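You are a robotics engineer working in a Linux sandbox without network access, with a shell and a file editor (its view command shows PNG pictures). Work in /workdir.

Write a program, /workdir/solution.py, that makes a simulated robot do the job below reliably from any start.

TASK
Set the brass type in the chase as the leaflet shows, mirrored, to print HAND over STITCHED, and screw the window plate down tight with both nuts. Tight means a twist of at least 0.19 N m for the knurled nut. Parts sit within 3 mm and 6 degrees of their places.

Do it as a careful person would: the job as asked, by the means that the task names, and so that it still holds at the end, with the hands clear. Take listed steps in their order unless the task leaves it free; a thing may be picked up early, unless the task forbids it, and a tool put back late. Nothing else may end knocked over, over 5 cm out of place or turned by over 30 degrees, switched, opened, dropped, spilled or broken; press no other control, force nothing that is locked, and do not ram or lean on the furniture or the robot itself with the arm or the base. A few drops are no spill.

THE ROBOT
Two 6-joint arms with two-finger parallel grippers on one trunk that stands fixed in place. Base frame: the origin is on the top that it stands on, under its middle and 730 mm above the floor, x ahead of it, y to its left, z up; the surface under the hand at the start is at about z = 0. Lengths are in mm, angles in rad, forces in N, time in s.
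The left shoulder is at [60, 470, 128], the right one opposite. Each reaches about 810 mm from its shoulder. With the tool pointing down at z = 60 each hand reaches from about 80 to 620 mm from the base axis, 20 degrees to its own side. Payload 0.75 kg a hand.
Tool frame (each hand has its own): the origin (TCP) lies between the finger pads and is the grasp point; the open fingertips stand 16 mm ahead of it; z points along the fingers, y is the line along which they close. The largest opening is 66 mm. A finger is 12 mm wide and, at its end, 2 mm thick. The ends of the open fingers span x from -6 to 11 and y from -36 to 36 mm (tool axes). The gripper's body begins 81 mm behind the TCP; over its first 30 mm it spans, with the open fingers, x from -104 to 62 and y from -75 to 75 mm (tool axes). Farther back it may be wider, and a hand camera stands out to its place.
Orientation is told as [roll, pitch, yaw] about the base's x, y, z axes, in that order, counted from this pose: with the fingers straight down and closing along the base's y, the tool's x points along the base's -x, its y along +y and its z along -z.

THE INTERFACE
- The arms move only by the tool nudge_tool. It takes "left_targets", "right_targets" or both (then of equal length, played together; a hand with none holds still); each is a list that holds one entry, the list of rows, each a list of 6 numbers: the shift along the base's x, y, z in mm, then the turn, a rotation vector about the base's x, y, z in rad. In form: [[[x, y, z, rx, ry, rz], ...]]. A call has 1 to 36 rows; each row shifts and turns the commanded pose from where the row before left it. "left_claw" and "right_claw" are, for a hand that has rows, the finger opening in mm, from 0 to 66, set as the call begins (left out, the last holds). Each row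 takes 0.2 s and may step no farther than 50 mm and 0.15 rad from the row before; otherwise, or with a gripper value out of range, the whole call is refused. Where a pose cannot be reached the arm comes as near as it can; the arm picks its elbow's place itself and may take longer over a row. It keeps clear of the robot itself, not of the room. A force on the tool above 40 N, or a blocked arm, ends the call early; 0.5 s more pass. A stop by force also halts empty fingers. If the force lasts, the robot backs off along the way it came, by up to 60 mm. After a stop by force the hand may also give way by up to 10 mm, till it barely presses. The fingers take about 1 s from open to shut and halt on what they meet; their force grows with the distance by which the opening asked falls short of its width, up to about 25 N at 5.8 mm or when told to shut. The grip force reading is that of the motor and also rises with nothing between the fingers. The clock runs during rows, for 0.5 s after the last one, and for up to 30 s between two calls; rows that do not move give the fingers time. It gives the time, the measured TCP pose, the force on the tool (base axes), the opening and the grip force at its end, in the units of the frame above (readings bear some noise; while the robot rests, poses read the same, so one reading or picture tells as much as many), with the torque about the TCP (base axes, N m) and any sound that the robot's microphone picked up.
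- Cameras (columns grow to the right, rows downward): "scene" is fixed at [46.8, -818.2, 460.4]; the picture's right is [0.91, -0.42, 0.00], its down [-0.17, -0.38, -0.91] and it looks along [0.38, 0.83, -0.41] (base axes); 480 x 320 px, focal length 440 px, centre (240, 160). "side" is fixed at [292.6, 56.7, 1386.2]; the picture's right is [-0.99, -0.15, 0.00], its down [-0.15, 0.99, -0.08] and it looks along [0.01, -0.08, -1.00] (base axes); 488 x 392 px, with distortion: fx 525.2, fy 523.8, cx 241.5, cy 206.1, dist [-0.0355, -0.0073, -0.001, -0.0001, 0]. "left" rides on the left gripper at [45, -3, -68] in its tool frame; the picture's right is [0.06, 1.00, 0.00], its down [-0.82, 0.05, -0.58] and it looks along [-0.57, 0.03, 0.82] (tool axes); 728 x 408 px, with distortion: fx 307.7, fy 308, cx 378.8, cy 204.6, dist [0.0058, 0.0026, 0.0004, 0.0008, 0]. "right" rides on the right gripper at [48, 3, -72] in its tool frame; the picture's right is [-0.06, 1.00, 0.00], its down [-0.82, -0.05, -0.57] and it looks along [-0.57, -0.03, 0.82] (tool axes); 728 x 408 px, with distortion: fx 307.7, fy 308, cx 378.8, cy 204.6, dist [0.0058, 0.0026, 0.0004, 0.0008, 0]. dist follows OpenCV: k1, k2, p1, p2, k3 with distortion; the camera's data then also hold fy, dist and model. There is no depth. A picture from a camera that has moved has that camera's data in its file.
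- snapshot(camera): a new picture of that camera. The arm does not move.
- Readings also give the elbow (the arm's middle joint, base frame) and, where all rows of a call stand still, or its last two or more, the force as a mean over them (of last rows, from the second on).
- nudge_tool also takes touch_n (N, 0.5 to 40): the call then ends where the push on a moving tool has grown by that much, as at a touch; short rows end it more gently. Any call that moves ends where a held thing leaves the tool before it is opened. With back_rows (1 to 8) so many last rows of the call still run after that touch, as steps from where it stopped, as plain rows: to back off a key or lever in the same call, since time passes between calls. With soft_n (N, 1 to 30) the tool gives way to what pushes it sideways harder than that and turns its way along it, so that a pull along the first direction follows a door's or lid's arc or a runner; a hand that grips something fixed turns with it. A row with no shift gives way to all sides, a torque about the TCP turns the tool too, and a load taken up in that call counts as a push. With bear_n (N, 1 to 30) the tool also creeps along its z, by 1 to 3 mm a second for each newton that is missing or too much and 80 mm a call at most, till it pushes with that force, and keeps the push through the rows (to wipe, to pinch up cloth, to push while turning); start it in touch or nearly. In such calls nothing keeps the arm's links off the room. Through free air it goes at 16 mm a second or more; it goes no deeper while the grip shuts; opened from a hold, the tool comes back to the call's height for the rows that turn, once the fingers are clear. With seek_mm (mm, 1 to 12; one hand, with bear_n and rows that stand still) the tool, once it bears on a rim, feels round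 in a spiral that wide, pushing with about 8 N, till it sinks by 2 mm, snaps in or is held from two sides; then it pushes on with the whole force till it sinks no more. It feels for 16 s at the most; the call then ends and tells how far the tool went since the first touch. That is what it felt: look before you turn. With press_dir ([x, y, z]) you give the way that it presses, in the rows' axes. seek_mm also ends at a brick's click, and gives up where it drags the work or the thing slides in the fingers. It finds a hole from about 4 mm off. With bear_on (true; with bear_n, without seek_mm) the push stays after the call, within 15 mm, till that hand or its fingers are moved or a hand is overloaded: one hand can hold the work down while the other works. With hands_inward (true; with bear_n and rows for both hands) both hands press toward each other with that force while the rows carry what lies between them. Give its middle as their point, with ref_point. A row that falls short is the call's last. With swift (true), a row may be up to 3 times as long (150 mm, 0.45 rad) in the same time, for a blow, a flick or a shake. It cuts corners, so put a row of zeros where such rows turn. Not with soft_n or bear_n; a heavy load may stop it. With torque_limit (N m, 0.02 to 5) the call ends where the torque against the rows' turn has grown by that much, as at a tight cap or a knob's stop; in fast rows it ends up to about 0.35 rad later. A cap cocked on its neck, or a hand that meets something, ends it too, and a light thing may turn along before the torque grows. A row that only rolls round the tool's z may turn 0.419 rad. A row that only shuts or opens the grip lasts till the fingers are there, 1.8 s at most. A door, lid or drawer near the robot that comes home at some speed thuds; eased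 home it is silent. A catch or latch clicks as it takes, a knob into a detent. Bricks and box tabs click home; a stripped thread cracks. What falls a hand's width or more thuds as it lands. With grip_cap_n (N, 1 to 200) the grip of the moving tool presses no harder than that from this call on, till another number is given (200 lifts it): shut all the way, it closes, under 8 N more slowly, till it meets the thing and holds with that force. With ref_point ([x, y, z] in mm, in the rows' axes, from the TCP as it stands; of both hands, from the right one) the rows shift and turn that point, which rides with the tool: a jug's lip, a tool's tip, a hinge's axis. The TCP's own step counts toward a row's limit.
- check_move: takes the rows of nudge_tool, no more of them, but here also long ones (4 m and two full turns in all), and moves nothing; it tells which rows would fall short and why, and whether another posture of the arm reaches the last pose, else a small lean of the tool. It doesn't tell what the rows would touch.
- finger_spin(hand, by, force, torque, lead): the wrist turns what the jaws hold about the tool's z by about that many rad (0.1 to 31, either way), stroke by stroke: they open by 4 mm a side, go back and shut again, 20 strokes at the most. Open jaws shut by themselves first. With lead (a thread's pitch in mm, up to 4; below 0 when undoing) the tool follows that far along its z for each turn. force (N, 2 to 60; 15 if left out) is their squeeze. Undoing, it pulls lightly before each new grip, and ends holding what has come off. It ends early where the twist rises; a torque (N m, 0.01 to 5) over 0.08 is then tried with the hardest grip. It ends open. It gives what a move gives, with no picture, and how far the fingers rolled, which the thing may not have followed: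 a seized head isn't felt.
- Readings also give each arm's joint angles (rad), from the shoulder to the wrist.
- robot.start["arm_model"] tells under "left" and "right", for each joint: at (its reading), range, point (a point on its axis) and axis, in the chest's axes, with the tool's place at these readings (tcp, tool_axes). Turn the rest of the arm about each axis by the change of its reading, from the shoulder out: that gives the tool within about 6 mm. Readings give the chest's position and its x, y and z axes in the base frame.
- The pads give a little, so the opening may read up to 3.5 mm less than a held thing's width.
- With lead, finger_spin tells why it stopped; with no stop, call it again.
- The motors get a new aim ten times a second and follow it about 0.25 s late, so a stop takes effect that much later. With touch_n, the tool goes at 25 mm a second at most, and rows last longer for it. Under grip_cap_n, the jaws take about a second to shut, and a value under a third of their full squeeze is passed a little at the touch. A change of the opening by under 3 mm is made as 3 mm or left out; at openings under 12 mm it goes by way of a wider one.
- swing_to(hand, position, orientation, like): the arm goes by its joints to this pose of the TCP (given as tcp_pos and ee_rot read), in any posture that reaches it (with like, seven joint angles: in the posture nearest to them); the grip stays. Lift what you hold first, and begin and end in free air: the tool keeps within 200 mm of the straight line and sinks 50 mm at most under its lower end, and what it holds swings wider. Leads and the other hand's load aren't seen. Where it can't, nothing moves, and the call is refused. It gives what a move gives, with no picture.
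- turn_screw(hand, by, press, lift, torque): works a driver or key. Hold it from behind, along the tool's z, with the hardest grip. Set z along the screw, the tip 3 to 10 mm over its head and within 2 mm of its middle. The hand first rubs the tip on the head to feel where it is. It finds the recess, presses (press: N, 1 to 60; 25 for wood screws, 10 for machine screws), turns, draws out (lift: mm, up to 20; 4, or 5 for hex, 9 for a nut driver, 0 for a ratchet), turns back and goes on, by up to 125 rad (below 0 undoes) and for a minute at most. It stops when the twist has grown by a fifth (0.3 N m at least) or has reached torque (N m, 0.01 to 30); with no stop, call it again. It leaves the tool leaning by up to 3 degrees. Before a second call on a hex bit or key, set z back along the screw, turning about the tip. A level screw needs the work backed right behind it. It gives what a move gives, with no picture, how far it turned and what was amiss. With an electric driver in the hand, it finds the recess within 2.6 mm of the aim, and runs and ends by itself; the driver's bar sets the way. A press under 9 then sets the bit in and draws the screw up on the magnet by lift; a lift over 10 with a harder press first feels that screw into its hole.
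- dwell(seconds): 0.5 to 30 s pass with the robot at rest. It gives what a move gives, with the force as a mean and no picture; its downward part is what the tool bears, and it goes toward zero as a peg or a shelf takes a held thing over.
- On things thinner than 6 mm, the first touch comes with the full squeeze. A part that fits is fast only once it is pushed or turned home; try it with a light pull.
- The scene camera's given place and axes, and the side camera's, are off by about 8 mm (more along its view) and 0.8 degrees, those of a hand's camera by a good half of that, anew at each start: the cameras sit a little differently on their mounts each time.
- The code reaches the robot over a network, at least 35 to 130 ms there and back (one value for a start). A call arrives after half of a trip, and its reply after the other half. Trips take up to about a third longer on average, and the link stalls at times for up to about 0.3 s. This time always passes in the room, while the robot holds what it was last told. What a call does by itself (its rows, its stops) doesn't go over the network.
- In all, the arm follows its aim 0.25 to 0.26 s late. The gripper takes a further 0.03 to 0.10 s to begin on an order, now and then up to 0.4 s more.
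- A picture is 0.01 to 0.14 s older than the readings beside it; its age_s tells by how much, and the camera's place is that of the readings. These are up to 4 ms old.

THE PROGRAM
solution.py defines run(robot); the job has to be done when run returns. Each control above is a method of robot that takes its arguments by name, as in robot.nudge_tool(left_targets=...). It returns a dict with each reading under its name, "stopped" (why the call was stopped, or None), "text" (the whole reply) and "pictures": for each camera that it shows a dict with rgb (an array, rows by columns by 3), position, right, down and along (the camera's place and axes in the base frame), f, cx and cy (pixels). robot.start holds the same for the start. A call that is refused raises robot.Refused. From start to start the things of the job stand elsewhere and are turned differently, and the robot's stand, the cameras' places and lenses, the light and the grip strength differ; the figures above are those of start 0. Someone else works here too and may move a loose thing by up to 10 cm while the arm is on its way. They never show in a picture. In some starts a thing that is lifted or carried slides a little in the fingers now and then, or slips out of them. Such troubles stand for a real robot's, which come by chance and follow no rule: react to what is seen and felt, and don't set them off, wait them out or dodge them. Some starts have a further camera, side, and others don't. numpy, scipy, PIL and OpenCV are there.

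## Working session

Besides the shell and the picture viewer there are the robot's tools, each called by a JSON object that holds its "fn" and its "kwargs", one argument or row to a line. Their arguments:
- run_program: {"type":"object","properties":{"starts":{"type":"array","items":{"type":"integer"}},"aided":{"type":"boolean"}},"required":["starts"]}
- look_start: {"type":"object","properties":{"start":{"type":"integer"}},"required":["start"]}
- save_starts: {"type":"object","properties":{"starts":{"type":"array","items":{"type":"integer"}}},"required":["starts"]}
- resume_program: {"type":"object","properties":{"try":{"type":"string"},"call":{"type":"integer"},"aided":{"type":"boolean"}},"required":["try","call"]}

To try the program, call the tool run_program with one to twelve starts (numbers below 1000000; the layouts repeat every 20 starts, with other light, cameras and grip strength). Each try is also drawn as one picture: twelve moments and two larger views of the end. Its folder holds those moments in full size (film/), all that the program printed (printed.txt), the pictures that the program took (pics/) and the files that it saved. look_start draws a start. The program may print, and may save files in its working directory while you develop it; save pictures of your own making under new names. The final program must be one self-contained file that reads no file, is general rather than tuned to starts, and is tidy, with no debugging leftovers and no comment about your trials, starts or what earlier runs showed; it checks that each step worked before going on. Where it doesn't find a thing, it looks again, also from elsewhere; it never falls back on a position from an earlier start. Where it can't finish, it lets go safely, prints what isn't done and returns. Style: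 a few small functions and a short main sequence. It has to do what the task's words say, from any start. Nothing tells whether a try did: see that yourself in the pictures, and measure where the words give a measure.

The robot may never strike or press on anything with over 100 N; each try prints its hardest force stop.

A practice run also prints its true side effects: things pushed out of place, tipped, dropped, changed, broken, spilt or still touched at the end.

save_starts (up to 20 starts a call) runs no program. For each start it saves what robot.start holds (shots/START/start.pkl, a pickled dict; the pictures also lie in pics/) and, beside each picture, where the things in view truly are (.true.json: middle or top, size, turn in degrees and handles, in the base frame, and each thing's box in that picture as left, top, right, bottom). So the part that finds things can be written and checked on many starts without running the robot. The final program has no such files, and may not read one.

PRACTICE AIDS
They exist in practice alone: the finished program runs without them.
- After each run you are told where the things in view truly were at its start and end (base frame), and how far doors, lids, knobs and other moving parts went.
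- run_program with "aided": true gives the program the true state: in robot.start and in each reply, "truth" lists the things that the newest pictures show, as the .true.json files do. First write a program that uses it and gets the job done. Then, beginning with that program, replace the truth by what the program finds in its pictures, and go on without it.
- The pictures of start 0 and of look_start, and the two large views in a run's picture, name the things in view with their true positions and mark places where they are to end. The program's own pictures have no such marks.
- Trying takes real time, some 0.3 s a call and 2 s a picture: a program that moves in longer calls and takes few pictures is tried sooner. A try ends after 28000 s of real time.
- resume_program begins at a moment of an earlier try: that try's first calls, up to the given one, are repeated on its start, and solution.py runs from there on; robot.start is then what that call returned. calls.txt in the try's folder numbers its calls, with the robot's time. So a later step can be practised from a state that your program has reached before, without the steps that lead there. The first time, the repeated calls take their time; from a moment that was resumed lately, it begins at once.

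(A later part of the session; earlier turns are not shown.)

```bash
cd /workdir && cat src/e_find.py src/f_arm.py src/g_bench.py
```

```text
# ---------------------------------------------------------------- finding things

LOOSE = np.array([10, 10, 10, 0.05, 0.05, 0.15])


def find_mount(view, opening):
    """The camera's true pose in the hand's frame, from the fingers in its picture, and how well they fit."""
    shape = finger_shape(opening)
    local, normals, _ = expected_edges(view, shape, view.hand, [])
    shifts = grid(np.arange(-16, 17.0), np.arange(-12, 13.0), np.arange(-21, 22, 1.5))
    pixels = view.project(apply(view.hand, local + shifts[:, None]))
    light = cv2.GaussianBlur(np.log(view.rgb.mean(2) + 10), (0, 0), 1.5)
    score = np.minimum(sample(light, pixels + 3 * normals) - sample(light, pixels - 3 * normals), 0.5).mean(1)
    guess = view.hand @ shift(*shifts[score.argmax()])
    hand, share, _ = fit(view, shape, guess, [5, 5, 5, 0.003, 0.003, 0.003], spans=(6, 4, 2, 2))
    return inv(hand) @ view.pose, share


def resting_faces():
    """Each way that a block can rest: its name, the outline of the bright face on top, and its pose under that."""
    faces = [(name, rings, shift(z=-FACE)) for name, rings in GLYPHS.items() if rings]
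    faces.append((BLANK, [BODY], shift(z=-body_top(BLANK))))
    for name in (UNREAD, BLANK):
        top = body_top(name)
        half = np.array([[0, 9.8], [5.2, 9.8], [5.2, 6.95], [top, 6.95]]) - (10, 0)
        faces.append((name, [np.vstack([half * (1, -1), half[::-1]])], shift(-10, 0, -7.35) @ turn(Y * PI / 2)))
        droop = turn(X * (PI / 2 + np.arctan(2.9 / (top - 5.2))))
        faces.append((name, [box(-7.35, 7.35, -top / 2, top / 2)], droop @ shift(0, -7.5, -top / 2)))
    return faces + [(UNREAD, [FOOT], turn(X * PI))]


def face_templates():
    """Small pictures, a pixel to the millimetre, of each face at each turn, and the area in which each counts."""
    poses, pictures, areas = [], [], []
    for name, rings, pose in resting_faces():
        for angle in np.arange(36) * PI / 18:
            corners = [((ring @ rot(Z * angle)[:2, :2].T + 15) * 4 * 16 + 24).round().astype(np.int32) for ring in rings]
            face = cv2.fillPoly(np.zeros((124, 124), np.uint8), corners, 255, cv2.LINE_8, 4)
            area = cv2.dilate(face, cv2.getStructuringElement(cv2.MORPH_ELLIPSE, (23, 23)))
            poses.append((name, turn(Z * angle) @ pose))
            pictures.append(cv2.resize(cv2.GaussianBlur(face, (0, 0), 1.5), (31, 31), interpolation=cv2.INTER_AREA))
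            areas.append(cv2.resize(area, (31, 31), interpolation=cv2.INTER_AREA) > 127)
    pictures, areas = (np.reshape(a, (len(poses), -1)).astype(np.float32) for a in (pictures, areas))
    pictures -= (pictures * areas).sum(1, keepdims=True) / areas.sum(1, keepdims=True)
    return poses, unit(pictures * areas), areas


FACE_POSES, FACE_PICTURES, FACE_AREAS = face_templates()


def brass_spots(view):
    """The picture's brightness in brass, and the middles of the bright patches."""
    red, blue = view.rgb[..., 0], view.rgb[..., 2]
    brass = np.maximum(red - blue, 0) * red / 150
    peaks = cv2.dilate(brass, np.ones((17, 17), np.uint8))
    bright = (brass > 0.55 * peaks) & (peaks > 25) & (blue < 0.85 * red) & (view.hidden == 0)
    _, _, stats, middles = cv2.connectedComponentsWithStats(bright.astype(np.uint8))
    ground = view.on_level(middles, 30)
    distance = norm(ground - view.eye)
    slant = (ground - view.eye) @ view.pose[:3, 2] / distance
    area = stats[:, 4] * distance ** 3 * slant ** 3 / view.focal.prod() / (view.eye[2] - 30)
    keep = (area > 15) & (area < 750) & (distance < 1.7 * (view.eye[2] - 30))
    return brass, middles[keep][np.argsort(-area[keep])]


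def block_guesses(view, brass, spot):
    """Names and poses of the blocks whose top face looks most like the patch, best first."""
    offsets, guesses = grid(np.arange(-3, 4.0), np.arange(-3, 4.0))[:, ::-1], []
    for level in (17, 30, 43):
        middle = view.on_level(spot, level)
        patch = sample(brass, view.project(middle + grid(np.arange(-18, 19), np.arange(-18, 19), [0])[:, [1, 0, 2]]))
        windows = np.lib.stride_tricks.sliding_window_view(np.sqrt(patch + 5).reshape(37, 37), (31, 31)).reshape(49, -1)
        spread = windows ** 2 @ FACE_AREAS.T - (windows @ FACE_AREAS.T) ** 2 / FACE_AREAS.sum(1)
        match = windows @ FACE_PICTURES.T / np.sqrt(np.maximum(spread, 1))
        for k in np.argsort(-match.max(0))[:24]:
            name, pose = FACE_POSES[k]
            guesses.append((match[:, k].max(), name, shift(*middle + np.r_[offsets[match[:, k].argmax()], 0]) @ pose))
    guesses.sort(key=lambda guess: -guess[0])
    chosen = []
    for match, name, pose in guesses:
        if match > max(0.6, guesses[0][0] - 0.15) and not any(name == n and alike(name, pose, p) for _, n, p in chosen):
            chosen.append((match, name, pose))
    return chosen[:5]


def alike(name, a, b):
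    """Whether a block is turned about the same way in both poses."""
    along_row = a[:3, 0] @ b[:3, 0]
    return a[:3, 2] @ b[:3, 2] > 0.8 and (abs(along_row) if name in HALF_WAY_ROUND else along_row) > 0.8


def find_blocks(view, wanted):
    """The blocks in the picture, as far as wanted says so of their places."""
    brass, spots = brass_spots(view)
    found = []
    for spot in spots:
        known = cast(view.eye, view.rays([spot]), [(SHAPES[thing.name], thing.pose) for thing in found])[1][0]
        if known == GROUND and wanted(view.on_level(spot, 30)):
            results = []
            for match, name, guess in block_guesses(view, brass, spot):
                pose, share, count = fit(view, SHAPES[name], guess, LOOSE)
                if share > 0.55 and count > 40:
                    results.append(Thing(name, pose, (share + match) / 2, view))
            found += sorted(results, key=lambda thing: -thing.quality)[:1]
    return found


def dark_spots(view):
    """Which pixels belong to small black things, and the middles of those patches."""
    scale = view.focal[0] / (view.eye[2] - 10)
    dark = cv2.GaussianBlur(view.rgb @ CHANNELS[DARK].astype(np.float32), (0, 0), 1)
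    around = cv2.morphologyEx(dark, cv2.MORPH_OPEN, np.ones((int(45 * scale),) * 2, np.uint8))
    red, green, blue = cv2.split(cv2.GaussianBlur(view.rgb, (0, 0), 1))
    black = ((dark > 0.6 * around) & (around < -20) & (red < 1.3 * blue + 4) & (green < 1.2 * red + 4)).astype(np.float32)
    density = cv2.GaussianBlur(black * (view.hidden == 0), (0, 0), 7 * scale)
    peaks = (density > 0.3) & (density == cv2.dilate(density, np.ones((int(25 * scale),) * 2, np.uint8)))
    return black, cv2.connectedComponentsWithStats(peaks.astype(np.uint8))[3][1:]


def find_nuts(view, wanted):
    """The nuts in the picture, flat, leaning or on edge: black within their outline and not beyond it."""
    black, spots = dark_spots(view)
    found = []
    for middle in filter(wanted, view.on_level(spots, 15)):
        results = []
        for yaw, tilt in [(0, 0), *grid(np.arange(6) * PI / 3, [0.8]), *grid(np.arange(6) * PI / 6, [PI / 2])]:
            guess = upright(*middle, yaw) @ turn(Y * tilt)
            pose, share, _ = fit(view, SHAPES[NUT], guess, [15, 15, 15, .2, .2, .2], spans=(6, 3, 2))
            nut = Thing(NUT, pose @ turn(X * PI * (pose[2, 2] < 0)))
            ring = view.silhouette(nut)
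            inside, outside = (ring.mean(0) + scale * (ring - ring.mean(0)) for scale in (0.8, 1.25))
            quality = (share + sample(black, inside).mean() + 1 - sample(black, outside).mean()) / 3
            if quality > 0.85 and share > 0.65 and view.shows(outside).mean() > 0.9 and -40 < pose[2, 3] < 70:
                results.append(nut._replace(quality=quality + 0.03 * stands(nut), view=view))
        found += sorted(results, key=lambda thing: -thing.quality)[:1]
    return found


def find_flat(views, shape):
    """The chase or the plate, by its outline against the mat: its pose and how well it fits."""
    spots = grid(np.arange(-140, 141, 2), np.arange(-140, 141, 2), [-5000])
    solid = np.float32(cast(Z * 5000, unit(spots), [(shape, np.eye(4))])[1] != GROUND).reshape(141, 141)
    rim = cv2.dilate(solid, np.ones((11, 11), np.uint8)) - solid
    pattern = rim / rim.sum() - solid / solid.sum()
    turned = {angle: cv2.warpAffine(pattern, cv2.getRotationMatrix2D((70, 70), np.degrees(angle), 1), (141, 141))
              for angle in np.arange(45) * PI / 45}
    table, guesses = grid(np.arange(-40, 700, 2), np.arange(-500, 500, 2), [30]).reshape(370, 500, 3), []
    for view in views:
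        mat = view.mat(table).astype(np.float32)
        for angle, pattern in turned.items():
            _, score, _, (column, row) = cv2.minMaxLoc(cv2.matchTemplate(mat, pattern, cv2.TM_CCORR))
            guesses.append((score, view, upright(*table[row + 70, column + 70], angle)))
    guesses.sort(key=lambda guess: -guess[0])
    results = [locate(view, shape, guess @ turn(Z * half), 12) for _, view, guess in guesses[:4] for half in (0, PI)]
    return max(results, key=lambda result: result[1] * result[2])[:2]


def locate(view, shape, guess, reach, others=()):
    """Fit a long, level shape that lies within reach of the guess."""
    spread, step = [reach] * 3 + [.01 + reach / 500] * 3, min(3, reach / 4)
    if reach <= 2:
        return fit(view, shape, guess, spread, others, (3, 2, 2))
    guesses = search(view, shape, guess, (reach, reach, min(reach, 12)), step, np.r_[-1, 0, 1] * step / 70, others)
    results = [fit(view, shape, guess, spread, others, (6, 4, 3)) for guess in guesses[:1 + 3 * (reach > 12)]]
    return fit(view, shape, max(results, key=lambda result: result[1] * result[2])[0], spread, others, (3, 2, 2))


# ---------------------------------------------------------------- the arms

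TRAVEL = 110


class Arm:
    """One arm. Its poses are the hand's: level when the fingers point down, x away from the camera, z up."""

    USED = [0, 1, 3, 4, 5, 6]

    def __init__(self, robot, hand):
        self.robot, self.hand, self.side = robot, hand, 1 if hand == "left" else -1
        model = robot.start["arm_model"][hand]
        chest = frame(np.transpose(robot.start["chest axes"]), robot.start["chest position"])
        self.at, self.ranges = np.array(model["at"])[self.USED], np.array(model["range"])[self.USED]
        self.points = apply(chest, model["point"])[self.USED]
        self.axes = unit(np.array(model["axis"])[self.USED] @ chest[:3, :3].T)
        self.home = chest @ frame(rot(rotvec(np.transpose(model["tool_axes"]))), model["tcp"]) @ turn(Y * PI)
        self.read(robot.start)
        self.mount = self.given_mount = inv(self.pose) @ camera_pose(robot.start["pictures"][hand])
        self.aim, self.plan, self.way, self.held = self.pose, self.joints, np.zeros(6), None

    def read(self, reply):
        self.reply, self.opening = reply, reply[self.hand + "_opening"]
        axes = Rotation.from_euler("xyz", reply[self.hand + "_ee_rot"]).as_matrix()
        self.pose = frame(axes, reply[self.hand + "_tcp_pos"])
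        self.joints = self.solve(self.pose, np.array(reply[self.hand + "_joint angles"])[self.USED])

    def forward(self, joints):
        """The hand's pose at these joint angles, and its Jacobian."""
        pose, axes, points = np.eye(4), [], []
        for axis, point, angle in zip(self.axes, self.points, joints - self.at):
            axes.append(pose[:3, :3] @ axis)
            points.append(apply(pose, point))
            spin = rot(axis * angle)
            pose = pose @ frame(spin, point - spin @ point)
        pose = pose @ self.home
        return pose, np.c_[np.cross(axes, pose[:3, 3] - points), axes].T

    def solve(self, pose, near=None):
        """Joint angles for the pose: close to those given, or else with the elbow up and the wrist unwound."""
        if near is None:
            out = pose[:2, 3] + 200 * pose[:2, 2] - self.points[0, :2]
            bearing, first = (np.arctan2(v[1], v[0]) for v in (out, self.home[:2, 3] - self.points[0, :2]))
            near = np.array([self.at[0] + (bearing - first) * self.axes[0, 2], 0.3, 1.2, 0, 1.6, 0])
            reached, jacobian = self.forward(near)
            near[5] = wrap(heading(pose) - heading(reached)) * np.sign(jacobian[5, 5])
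        joints, weights = np.array(near, float), np.array([1, 1, 1, 200, 200, 200])
        for _ in range(30):
            reached, jacobian = self.forward(joints)
            error, jacobian = between(reached, pose) * weights, jacobian * weights[:, None]
            if norm(error) < 0.002:
                break
            step = np.linalg.solve(jacobian.T @ jacobian + 4 * np.eye(6), jacobian.T @ error)
            joints += step * min(1, 0.4 / abs(step).max())
        return joints

    def strain(self, poses):
        """How awkward each pose is for the arm: 0 if it is easy, without end if it is near a joint's limit."""
        upper, fore, hand = norm(np.diff([*self.points[[1, 2, 4]], self.home[:3, 3]], axis=0))
        wrist = poses[..., :3, 3] + hand * poses[..., :3, 2] - self.points[1]
        bend = np.arccos(np.clip((norm(wrist) ** 2 - upper ** 2 - fore ** 2) / (2 * upper * fore), -1, 1))
        slope = (np.arcsin(unit(wrist)[..., 2]) - bend / 2)[..., None]
        forearm = np.einsum("...i,...ij", unit(wrist * (1, 1, 0)) * np.cos(slope) + Z * np.sin(slope), poses[..., :3, :3])
        roll, pitch = abs(np.arctan2(forearm[..., 1], forearm[..., 0])), np.arccos(-forearm[..., 2])
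        easy = (bend > 0.3) & (bend < 2.7) & (slope[..., 0] + bend > 0.27) & (pitch < 2.1) & (roll < 2.8)
        return np.where(easy, 0.6 * np.maximum(0.75 - bend, 0) + np.maximum(bend - 2.3, 0) + 0.02 * roll ** 2, np.inf)

    def reaches(self, *goals):
        """Whether the hand gets to the last of these poses without meeting the robot itself."""
        if min(norm(goals[-1][:2, 3] - post) for post in (self.points[1, :2], 0)) > 260:
            return True
        poses = [self.aim, *[self.forward(joints)[0] for joints in self.route(self.joints, goals[0], 45)][3::4], *goals]
        rows = [between(a, b).tolist() for a, b in zip(poses, poses[1:])]
        short = self.robot.check_move(**{self.hand + "_targets": [rows]})["text"].split("(")[0]
        return str(len(rows)) not in short.replace(",", " ").split()

    def lag(self, joints, way):
        """How far friction and weight leave each joint behind its aim when it moves that way."""
        reach = abs(self.forward(joints)[1][2, 1])
        return np.where(way > 0, [4, 0, 3, 3, 4, 4], [-3, -0.095 * reach, -17, -3, -5, -4]) / 1000

    def route(self, joints, goal, pace):
        """Joint angles along a straight line to the goal, the wrist turning the way that it has room for."""
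        start, end = self.forward(joints)[0], self.solve(goal)
        count = int(max(norm(goal[:3, 3] - start[:3, 3]) / pace, abs(end - joints)[3:].max() / 0.14)) + 1
        for share in np.arange(1, count + 1) / count:
            blend = joints + share * (end - joints)
            place = start[:3, 3] + share * (goal[:3, 3] - start[:3, 3])
            yield self.solve(frame(self.forward(blend)[0][:3, :3], place), blend)

    def push(self, *goals, pace=10, opening=None):
        """Go on from the last goal, whether or not something has held the hand back."""
        lag, aims = self.solve(self.aim, self.plan) - self.plan, []
        for goal in goals:
            for joints in list(self.route(self.plan, goal, pace)):
                step = joints - self.plan
                way = np.where(abs(step) > 0.001, np.sign(step), self.way)
                fresh = (way != self.way) | (abs(step) > 0.02)
                lag = np.where(fresh, self.lag(joints, way), lag)
                if not aims and (fresh & (abs(step) < 0.02))[1:3].any():
                    aims.append(self.forward(self.plan + lag)[0])
                aims.append(self.forward(joints + lag)[0])
                self.plan, self.way = joints, way
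        self.send(aims, opening)

    def go(self, *goals, pace=45, opening=None):
        """Move through free air from where the hand is."""
        self.plan = self.joints
        self.push(*goals, pace=pace, opening=opening)

    def travel(self, goal, opening=None):
        """Go over the top of everything, and make the aim known again if the arm has fallen short."""
        high = [shift(z=TRAVEL - pose[2, 3]) @ pose for pose in (self.pose, goal) if pose[2, 3] < TRAVEL - 15]
        self.go(*(high if norm(goal[:2, 3] - self.pose[:2, 3]) > 20 else []), goal, goal, opening=opening)
        if norm(between(self.pose, goal) * [1, 1, 1, 200, 200, 200]) > 20:
            self.swing(goal)

    def settle(self, goal, within=1.0, tries=4):
        for _ in range(tries):
            if norm(between(self.pose, goal) * [1, 1, 0.6, 40, 40, 70]) < within:
                break
            self.go(goal)

    def relax(self):
        """Aim at where the hand is, so that it presses on nothing and stays put when it lets go."""
        self.plan, self.way = self.joints, np.zeros(6)
        self.send([self.forward(self.joints + 0.8 * self.lag(self.joints, 1) + 0.2 * self.lag(self.joints, -1))[0]])

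    def send(self, aims, opening=None, **options):
        rows = []
        for aim in aims:
            step = between(self.aim, aim)
            count = int(max(norm(step[:3]) / 49, norm(step[3:]) / 0.148)) + 1
            rows += [(step / count).tolist()] * count
            self.aim = aim
        claw = {} if opening is None else {self.hand + "_claw": opening}
        for first in range(0, len(rows), 36):
            self.read(self.robot.nudge_tool(**{self.hand + "_targets": [rows[first:first + 36]]}, **claw, **options))
            if self.reply["stopped"]:
                self.aim = self.pose
                raise Trouble(self.reply["stopped"])

    def grip(self, opening):
        self.send([self.aim] * 2, opening)

    def swing(self, goal):
        """Go by the joints, which also makes the aim known again."""
        angles = Rotation.from_matrix(goal[:3, :3]).as_euler("xyz").tolist()
        self.plan, self.way, self.aim = self.solve(goal), np.zeros(6), goal
        like = np.insert(self.plan, 2, 0).tolist()
        self.read(self.robot.swing_to(hand=self.hand, position=goal[:3, 3].tolist(), orientation=angles, like=like))

    def view(self, picture):
        return View(picture, camera_pose(picture) @ inv(self.given_mount), self.mount)

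    def look(self):
        return self.view(self.robot.snapshot(camera=self.hand)["pictures"][self.hand]).hide_fingers(self.opening)

    def park(self):
        self.swing(upright(230, 380 * self.side, 250, 0))

    def calibrate(self):
        """Find where the camera truly sits, from the start's picture and from the parking place."""
        first = find_mount(self.view(self.robot.start["pictures"][self.hand]), self.opening)
        self.park()
        second = find_mount(self.view(self.robot.snapshot(camera=self.hand)["pictures"][self.hand]), self.opening)
        self.mount = max(first, second, key=lambda result: result[1])[0]


# ---------------------------------------------------------------- the bench

MAT = 15.0
SPOTS = grid(np.arange(120, 521, 20), np.arange(-400, 401, 20), [MAT])
DISC = np.array([point for point in grid(np.arange(-36, 37, 9), np.arange(-36, 37, 9), [0]) if norm(point) < 38])


class Bench:
    """The two arms, and what is known of the things before them."""

    def __init__(self, robot):
        self.arms = [Arm(robot, hand) for hand in HANDS]
        self.arm, self.chase, self.count, self.surveys = None, None, 0, 0
        self.things, self.failed = [], []
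        self.free, self.green = np.zeros(len(SPOTS), bool), np.zeros(len(SPOTS), bool)

    def use(self, arm):
        if self.arm not in (None, arm):
            self.arm.travel(shift(z=max(0, 160 - self.arm.pose[2, 3])) @ self.arm.pose)
            self.arm.park()
        self.arm = arm

    def viewpoints(self):
        """Arms and poses from which the whole table shows; they differ from one survey to the next."""
        back, aside, height = [(0, 0, 220), (40, 40, 170), (15, -25, 190)][self.surveys % 3]
        self.surveys += 1
        rows = [(130, 0.3), (170 + back, 0), (255 + back, 0), (340 + back, 0), (400, -0.15)]
        return [(arm, shift(x, arm.side * y, height) @ turn(Y * pitch)) for arm in self.arms
                for y, order in ((320 + aside, 1), (135 + aside, -1)) for x, pitch in rows[::order]]

    def pictures(self, viewpoints):
        for arm, pose in viewpoints:
            self.use(arm)
            arm.travel(pose, None if arm.held else 66)
            yield arm.look()

    def survey(self):
        """Look at everything afresh."""
        views = list(self.pictures(self.viewpoints()))
        chase, share = find_flat(views, CHASES[self.count])
        if share < 0.55:
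            raise Trouble("the chase was not found")
        self.chase, self.things = chase, []
        for view in views:
            self.note_room(view)
        for view in views:
            self.note_things(view)
        if self.count <= len(TYPE):
            plate, share = find_flat(views, SHAPES[PLATE])
            self.things += [Thing(PLATE, plate, share)] * bool(share > 0.5)

    def note_room(self, view):
        """Note where the mat is, and where it is bare."""
        seen = view.mat(SPOTS[:, None] + DISC)
        near = norm(SPOTS - view.eye) < 2 * (view.eye[2] - MAT)
        covered, bare = (seen < 0).sum(1) > 1, (seen > 0).mean(1) > 0.8
        self.free = np.where(near & (covered | bare), ~covered, self.free)
        self.green |= near & (view.mat(SPOTS) > 0) & ((seen > 0).mean(1) > 0.3)

    def behind_mat(self, point):
        """Whether the point lies beyond the mat's far edge, where the leaflet stands."""
        edge = SPOTS[self.green & (abs(SPOTS[:, 1] - np.clip(point[1], -150, 150)) < 50), 0]
        return point[0] > edge.max(initial=0) + 45 + 0.2 * max(0, abs(point[1]) - 150)

    def note_things(self, view, around=None):
        """Add the loose things in the picture to those known. Around the given point they replace the old ones."""
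        chase, margin = self.chase, 45
        if view.shows(view.project(apply(chase, grid([-100, -50, 0, 50, 100], [-30, 30], [0])))).any():
            pose, share, count = locate(view, CHASES[self.count], chase, 33)
            if share > 0.55 and count > 100:
                chase, margin = pose, 0

        def loose(point):
            mounted = [seat[:3, 3] for name, seat in zip(PARTS[:self.count], SEATS) if name != PLATE]
            return not self.behind_mat(point) and all(norm((apply(inv(chase), point) - place)[:2]) > 10 + margin
                                                      for place in mounted)

        def wanted(point):
            return loose(point) and (around is None or norm(point[:2] - around[:2]) < 120)

        blocks = find_blocks(view, wanted) if self.count < len(TYPE) else []
        seen = [thing for thing in blocks + find_nuts(view, wanted) if loose(middle_of(thing))]
        unmatched = [thing for thing in self.things if thing.name != PLATE]
        for thing in sorted(seen, key=lambda new: min([apart(new, old) for old in unmatched], default=0)):
            old = min(unmatched, key=lambda old: apart(thing, old), default=None)
            if old is not None and apart(thing, old) < 45:
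                unmatched = [other for other in unmatched if other is not old]
                if around is None and worth(old) > worth(thing):
                    continue
                self.forget(old)
            self.things.append(thing)
        if around is not None:
            self.forget(*[old for old in unmatched if self.in_plain_sight(old, view)
                          and norm(middle_of(old)[:2] - around[:2]) < 100])
            self.chase = chase
        return seen

    @staticmethod
    def in_plain_sight(thing, view):
        return view.shows(view.project(middle_of(thing) + DISC * 0.7)).all()

    def forget(self, *things):
        self.things = [thing for thing in self.things if not any(thing is other for other in things)]

    def views_near(self, point):
        """Pictures from all viewpoints, beginning with those nearest to the point."""
        return self.pictures(sorted(self.viewpoints(), key=lambda viewpoint: (
            viewpoint[0].side * point[1] < 0, norm(viewpoint[1][:2, 3] - point[:2]))))

    def find_chase(self):
        holder = self.arm
        for view in self.views_near(self.chase[:3, 3]):
            pose, share = find_flat([view], CHASES[self.count])
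            if share > 0.6 and view.shows(view.project(apply(pose, grid([-110, 0, 110], [-30, 30], [0])))).mean() > 0.6:
                self.chase = pose
                break
        self.use(holder)

    def search_for(self, names, near):
        """Look around, beginning where the thing was last known, till one with any of these names shows."""
        if PLATE in names:
            return self.survey()
        for view in self.views_near(near):
            self.note_room(view)
            self.note_things(view)
            if any(thing.name in names and thing.quality > 0.77 for thing in self.things):
                return

    def obstacles(self, thing):
        """Boxes that the hand keeps clear of when it goes for the thing: the pose and half the size of each."""
        boxes = [(np.eye(4), (45, 45, 20)), (np.eye(4), (22, 22, 600)), (self.chase @ shift(z=-8), (118, 38, 8))]
        boxes += [(shift(*arm.points[1, :2]), size) for arm in self.arms for size in ((85, 85, 20), (55, 55, 160))]
        boxes += [(self.chase @ seat @ shift(z=12), (7.5, 7, 12)) for seat in SEATS[:min(self.count, len(TYPE))]]
        boxes += [(self.chase @ shift(x, 0, 6), (3, 3, 7)) for x in (-STUD, STUD)]
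        for other in self.things:
            if other.name == PLATE != thing.name or norm(middle_of(other)[:2] - middle_of(thing)[:2]) > 10:
                size = {NUT: (13, 13, 4.5), PLATE: (113, 29, 2)}.get(other.name, (7.2, 9, 12))
                boxes.append((frame(other.pose[:3, :3], middle_of(other)), size))
        return boxes


def apart(a, b):
    """How unlikely it is that two sightings are of the same thing."""
    return norm(middle_of(a)[:2] - middle_of(b)[:2]) + 29 * (a.name != b.name)


def worth(thing):
    """How far a sighting is to be trusted."""
    return thing.quality - (norm(middle_of(thing) - thing.view.eye) / 2000 if thing.view else 0.3)
```

```bash
cd /workdir && cat src/h_plan.py src/i_move.py
```

```text
# ---------------------------------------------------------------- choosing a grip

# hold: the hand's pose in the thing's frame; lean: about the closing axis when it lets go; None if that rights it.
Grip = namedtuple("Grip", "cost arm thing hold opening lean direct")
LEANS = np.radians([0, 10, -10, 20, -20, 32, -32])
PAD = shift(3.5, 0, 11)
HOVER, DETOUR = 65, 3.0
HOUSING = np.array([[x, y, z] for z, reach in ((81, 104), (104, 125), (170, 125)) for x, y in [
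    (reach, 0), (reach - 8, 30), (reach - 8, -30), (50, 65), (50, -65), (0, 75), (0, -75), (-45, 55), (-45, -55),
    (-62, 0)]] + [[-58, 20, 58], [-58, -20, 58]])


def finger_points(opening, heights=(0, 7, 14, 24)):
    return np.array([[x, side * (opening / 2 + y), h - 16] for h in heights for side in (-1, 1)
                     for x in (-8.9 - 0.18 * h, -3.8, 1.3 + 0.37 * h) for y in (0, 2 + 0.45 * h)])


def crowding(hands, opening, boxes, floor):
    """How close the open hand comes to the boxes at each pose: 0 with room to spare, high if it would touch."""
    local = np.vstack([finger_points(opening), HOUSING])
    margin = np.where(local[:, 2] > 40, 7, 0)
    points = local @ hands[:, :3, :3].transpose(0, 2, 1) + hands[:, None, :3, 3]
    gaps = np.where(margin, points[..., 2] - floor - MAT, 99)
    for pose, size in boxes:
        near = norm(hands[:, :2, 3] - pose[:2, 3]) < 220 + size[0]
        gaps[near] = np.minimum(gaps[near], norm(np.maximum(abs(apply(inv(pose), points[near])) - size, 0)))
    return np.interp((gaps - margin).min(1), [-7, 0, 2.5, 8], [12, 6, 0.6, 0])


def effort(arm, hands):
    return np.maximum(arm.strain(hands), arm.strain(hands @ shift(z=HOVER)))


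def twins(thing):
    """The thing in each pose in which it looks the same."""
    if thing.name != NUT:
        turns = [turn(Z * half) for half in (0, PI)[:1 + (thing.name in HALF_WAY_ROUND)]]
    elif stands(thing):
        turns = [turn(Z * angle) for angle in np.arange(6) * PI / 6]
    else:
        level = turn(Z * np.arctan2(thing.pose[2, 1], thing.pose[2, 0]))
        turns = [level, level @ turn(Y * PI)]
    return [thing._replace(pose=thing.pose @ step) for step in turns]


def holds(thing):
    """The ways in which the fingers can take the thing: hold, width and lean."""
    pose, floor, round_ = thing.pose, corners(thing)[:, 2].min(), thing.name == NUT
    widths = {NUT: (None, 26, 9), PLATE: (None, 57.6, None)}.get(thing.name, (14.5, 14, 23))
    for axis, width in enumerate(widths):
        if width is None or abs(pose[2, axis]) > 0.45:
            continue
        for closing in (pose[:3, axis], -pose[:3, axis]):
            up = pose[:3, 2] if stands(thing) else unit(Z - closing * closing[2])
            for lean in LEANS:
                axes = np.c_[np.cross(closing, up), closing, up] @ rot(Y * lean)
                if round_ or thing.name == PLATE:
                    pad = apply(pose, Z * 2.5) - 2 * axes[:, 0] * round_ if stands(thing) else pose[:3, 3]
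                elif stands(thing):
                    aside = -2.8 - 8 * max(0, axes[:, 2] @ pose[:3, 0]) if axis == 1 else 0
                    pad = apply(pose, (aside, 0, body_top(thing.name) - 4.6))
                else:
                    pad = apply(pose, Z * (12.5 if axis < 2 else 11))
                hand = frame(axes, pad) @ PAD
                clear = floor + 2 - apply(hand, finger_points(width, [0]))[:, 2].min()
                yield inv(pose) @ shift(z=max(0, clear) * (thing.name != PLATE)) @ hand, width, lean


def fit_to_set(name, hold, slack=0):
    """Whether a thing so held can go straight to its place, without the fingers meeting the type."""
    limit = {NUT: 0.12, PLATE: 0.45}.get(name, 0.65)
    if abs(hold[1, 1]) < 0.95 or hold[2, 2] < np.cos(limit):
        return False
    if name in (NUT, PLATE):
        return abs(hold[0, 3]) < (5 if name == NUT else 25)
    fingers = apply(hold, finger_points(0, np.arange(0, 20, 1.5)))
    beside = fingers[fingers[:, 2] < body_top(name) + 0.5]
    return len(beside) > 36 and beside[:, 0].max() < 6.5 + slack and beside[:, 2].min() > 5.5


def righting(hold):
    """The lean that brings a thing so held nearest to upright, and the tilt that is then left."""
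    tilt = np.arctan2(hold[2, 0], hold[2, 2])
    lean = np.clip(-tilt, -0.66, 0.58)
    return lean, tilt + lean


def grips(bench, thing, seat):
    """All grips on the thing, with what each costs apart from reaching it."""
    for twin in twins(thing):
        for hold, width, lean in holds(twin):
            left = righting(hold)[1]
            rights = abs(hold[2, 1]) < 0.3 and -0.01 < left < (0.55 if twin.pose[2, 2] > -0.7 else 2.0)
            for arm in bench.arms:
                at_seat = effort(arm, bench.chase @ seat @ hold) if fit_to_set(thing.name, hold) else np.inf
                direct = at_seat < np.inf if stands(thing) else rights
                onward = DETOUR if not direct else at_seat + 0.2 * (hold[0, 0] < 0) if stands(thing) else 2 * left
                cost = onward + abs(lean) + 0.05 * (arm is not bench.arm)
                yield Grip(cost, arm, twin, hold, min(width + 14, 66), None if rights else lean, direct)


def beside_mat(grip):
    """Whether the thing lies on the table so near the mat that a finger would come down on the mat."""
    view, level = grip.thing.view, corners(grip.thing)[:, 2].min() + MAT
    if view is None or grip.thing.name == PLATE:
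        return False
    ring = view.mat(np.c_[circle(24) + middle_of(grip.thing)[:2], np.full(20, level)])
    fingers = apply(grip.thing.pose @ grip.hold, finger_points(grip.opening + 2, [0, 6, 12]))
    low = fingers[fingers[:, 2] < level]
    return (ring > 0).sum() < 0.55 * (ring != 0).sum() and (view.mat(low * (1, 1, 0) + Z * level) > 0).any()


def resting_place(bench, grip, seat):
    """The best place on the mat for a thing held by this grip: cost, the hand's pose there and the thing at rest."""
    lean, left = righting(grip.hold) if grip.lean is None else (grip.lean, 0)
    held = grip.thing._replace(pose=turn(Y * lean) @ inv(grip.hold), view=None)
    hand = shift(*-middle_of(held)[:2], -corners(held)[:, 2].min()) @ turn(Y * lean)
    rested = held._replace(pose=turn(-Y * wrap(left, PI / 2)) @ held.pose)
    rested = rested._replace(pose=shift(*-middle_of(rested)[:2], -corners(rested)[:, 2].min()) @ rested.pose)
    places = np.array([upright(*spot, yaw) for spot in SPOTS[bench.free] for yaw in np.arange(12) * PI / 6]).reshape(-1, 4, 4)
    cost = effort(grip.arm, places @ hand) + norm(places[:, :3, 3] - (bench.chase @ seat)[:3, 3]) / 1000
    best = np.argsort(cost)[:min(500, np.isfinite(cost).sum())]
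    if not len(best):
        return np.inf, None, None
    places, cost, boxes = places[best], cost[best], bench.obstacles(grip.thing)
    onward = np.full(len(places), DETOUR)
    for then in grips(bench, rested, seat):
        if then.direct:
            hands = places @ then.thing.pose @ then.hold
            price = then.cost + effort(then.arm, hands)
            better = price < onward
            price[better] += crowding(hands[better], then.opening, boxes, MAT)
            onward = np.minimum(onward, price)
    cost += onward + crowding(places @ hand, grip.opening, boxes, MAT)
    return cost.min(), places[cost.argmin()] @ hand, rested._replace(pose=places[cost.argmin()] @ rested.pose)


def reachable(grip):
    hand = grip.thing.pose @ grip.hold
    return grip.arm.reaches(hand @ shift(z=HOVER), hand @ shift(z=-4))


def choose_grip(bench, thing, seat):
    """The best grip on the thing: one that takes it to its seat or rights it, or else leads to such a one."""
    boxes, floor, options = bench.obstacles(thing), corners(thing)[:, 2].min(), []
    for grip in grips(bench, thing, seat):
        hand = grip.thing.pose @ grip.hold
        cost = grip.cost + effort(grip.arm, hand)
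        if cost < np.inf:
            cost += sum(norm(between(hand, tried) * [1, 1, 1, 100, 100, 100]) < 30 for tried in bench.failed)
            for narrow in (0, 5)[:2 - (thing.name == PLATE)]:
                grip = grip._replace(opening=grip.opening - narrow)
                room = crowding(hand[None], grip.opening, boxes, floor)[0] + 5 * beside_mat(grip)
                options.append(grip._replace(cost=cost + room + narrow / 25))
    options.sort(key=lambda grip: grip.cost)
    best = np.inf, None
    for count, grip in enumerate(filter(reachable, options)):
        if grip.cost + 0.5 * (not grip.direct) >= best[0] or count == 24:
            break
        onward = 0 if grip.direct else min(resting_place(bench, grip, seat)[0], 99)
        best = min(best, (grip.cost + onward, grip), key=lambda pair: pair[0])
    return best[1]


# ---------------------------------------------------------------- taking and putting down

def refit(view, thing, reach):
    """The thing as it shows in a new picture, if it is within reach of where it was."""
    shape, free = SHAPES[thing.name], 0.001 if thing.name == NUT else 0.1
    if thing.name == PLATE:
        pose, share, count = locate(view, shape, thing.pose, reach)
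    else:
        guess = search(view, shape, thing.pose, (reach, reach, reach / 2), 1.5)[0]
        pose, share, count = fit(view, shape, guess, [8, 8, 8, .04, .04, free], axes=guess[:3, :3])
    if share < 0.5 or count < 30:
        raise Trouble(f"the {title(thing.name)} is not where it was")
    return Thing(thing.name, pose, share, view)


def sight(bench, hint, grip):
    """Look at a known thing from just above; what really lies there, if anything."""
    bench.use(grip.arm)
    grip.arm.travel(grip.thing.pose @ grip.hold @ shift(-8, 0, HOVER), max(grip.opening, 50))
    view = grip.arm.look()
    bench.note_room(view)
    seen = bench.note_things(view, middle_of(hint))
    bench.forget(hint)
    if hint.name == PLATE:
        seen = [refit(view, hint, 36)]
        bench.things += seen
    seen = [thing for thing in seen if could_be(thing, hint.name) or hint.name == UNREAD != NUT != thing.name]
    seen = [thing for thing in seen if norm(middle_of(thing)[:2] - middle_of(hint)[:2]) < 60]
    return min(seen, key=lambda thing: norm(middle_of(thing) - middle_of(hint)), default=None)


def could_be(thing, name):
    """Whether it is the part of that name, or a block whose face does not show."""
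    return thing.name == name or name in [*TYPE, UNREAD] and thing.name in (BLANK, UNREAD) and (
        thing.name == UNREAD or not stands(thing))


def find(bench, name, seat):
    """Bring a hand over a thing that could be the named part; the grip for it."""
    thing, searches, last = None, 0, bench.chase[:3, 3]
    for _ in range(25):
        known = [other for other in bench.things if could_be(other, name)]
        hint = thing or max(known, default=None, key=lambda other: (
            worth(other) + 0.1 * stands(other) + 0.2 * (other.name == name)
            - norm(middle_of(other) - (bench.chase @ seat)[:3, 3]) / 2000))
        if hint is None:
            if searches == 3:
                break
            searches += 1
            bench.search_for([name, UNREAD][:1 + (name in TYPE)], last)
            continue
        last, grip = middle_of(hint), choose_grip(bench, hint, seat)
        if grip is None:
            bench.forget(hint)
            thing = None
            continue
        turned = norm(between(grip.arm.pose, grip.thing.pose @ grip.hold)[3:])
        if thing and grip.arm is bench.arm and turned < 0.45:
            return grip
        thing = sight(bench, hint, grip)
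        thing = thing if thing and could_be(thing, name) else None
    raise Unfinished(f"the {title(name)} was not found within reach")


def pick(bench, grip):
    """Close in on the thing by sight, take it and lift it."""
    arm, thing = grip.arm, grip.thing
    bench.failed.append(thing.pose @ grip.hold)
    up, reach = 18, 9
    for _ in range(6):
        goal = thing.pose @ grip.hold @ shift(z=up)
        arm.go(goal, pace=20 if reach > 5 else 9, opening=grip.opening)
        arm.settle(goal, 2 if up else 1.2, 2)
        thing = refit(arm.look(), thing, reach)
        off = abs((inv(thing.pose @ grip.hold) @ arm.pose)[:3, 3])
        if (off < (1.4, 2.5, 1.8)).all():
            break
        up, reach = 0 if off[1] < 3 and off[0] < 5 else min(up, 14), 4.5
    if (off > (3.5, 4, 3.5)).any():
        raise Trouble(f"the hand does not get to the {title(thing.name)}")
    arm.grip(0)
    if arm.opening < 6:
        raise Trouble("the fingers shut on nothing")
    bench.forget(*[other for other in bench.things if other.view is grip.thing.view
                   and norm(middle_of(other) - middle_of(grip.thing)) < 5])
    arm.held = grip._replace(thing=thing, hold=inv(thing.pose) @ arm.pose)
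    arm.go(shift(z=15) @ arm.pose, shift(z=HOVER) @ arm.pose, pace=20)
    bench.note_room(watch_held(arm))
    bench.failed.pop()


def watch_held(arm, others=()):
    """A new picture, with the hold brought up to date from it, and the held thing masked."""
    view, thing = arm.look(), arm.held.thing
    if arm.opening < 6:
        raise Trouble(f"the {title(thing.name)} is not in the fingers")
    shape, known, axes = SHAPES[thing.name], view.hand @ inv(arm.held.hold), view.hand[:3, :3]
    spread = np.array([.5, .2, .5, .004, .012, .0002 if thing.name == NUT else .004])
    spread[3] *= 1 + 3 * (thing.name in (NUT, PLATE))
    pose, share, count = fit(view, shape, known, spread, others, (3, 2, 2), axes)
    pad, best = view.hand @ inv(PAD), 1.3 * share * count
    for lean in (0, 0.2, -0.2, 0.45, -0.45)[:1 if thing.name == BLANK else 5]:
        if share > 0.65:
            break
        guess = search(view, shape, pad @ turn(Y * lean) @ inv(pad) @ known, (6, 6, 6), 1.5, others=others)[0]
        result = fit(view, shape, guess, 5 * spread, others, (4, 3, 2, 2), axes)
        if result[1] * result[2] > best and abs((inv(known) @ result[0])[:3, 3] @ (inv(known) @ view.hand)[:3, 1]) < 2.5:
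            (pose, share, count), best = result, result[1] * result[2]
    arm.held = arm.held._replace(thing=thing._replace(pose=pose, quality=share), hold=inv(pose) @ view.hand)
    if thing.name != PLATE:
        view.hide(view.silhouette(arm.held.thing))
    return view


def lower(arm, goal):
    """Go down to about the goal in short steps, till the held thing rests on something."""
    arm.go(goal @ shift(z=14), shift(z=14) @ goal, pace=20)
    for z in range(9, -20, -5):
        before = arm.pose[2, 3]
        arm.push(shift(z=z) @ goal, pace=3)
        if before - arm.pose[2, 3] < 2 and arm.pose[2, 3] - goal[2, 3] - z > 4:
            break


def let_go(arm, opening):
    arm.relax()
    arm.grip(opening)
    arm.held = None
    arm.go(arm.pose @ shift(z=18), arm.pose @ shift(z=HOVER - 10), pace=14)


def put_aside(bench, seat):
    """Put the held thing on a bare part of the mat, upright if it can be, for a better grip."""
    arm = bench.arm
    for _ in range(5):
        _, hand, rested = resting_place(bench, arm.held, seat)
        if hand is None:
            raise Unfinished("there is no room on the mat")
        if norm(between(arm.pose, hand @ shift(z=HOVER)) * [1, 1, 1, 100, 100, 100]) < 35:
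            break
        arm.travel(hand @ shift(z=HOVER))
        bench.note_room(watch_held(arm))
    opening = arm.held.opening
    lower(arm, hand)
    let_go(arm, opening)
    bench.things.append(rested._replace(quality=1))


def regain(bench):
    """After trouble: lift the hand clear, make its aim known again, and note where a lost thing should be."""
    arm = bench.arm
    below = arm.pose[:3, 3] * (1, 1, 0) + Z * MAT
    if arm.held and arm.opening < 6:
        bench.things.append(Thing(arm.held.thing.name, upright(*below, heading(arm.held.thing.pose))))
        arm.held = None
    opening = None if arm.held else max(arm.opening, 24)
    arm.send([arm.aim, arm.aim, shift(z=max(20, TRAVEL - arm.pose[2, 3])) @ arm.aim], opening)
    arm.swing(arm.pose)
```

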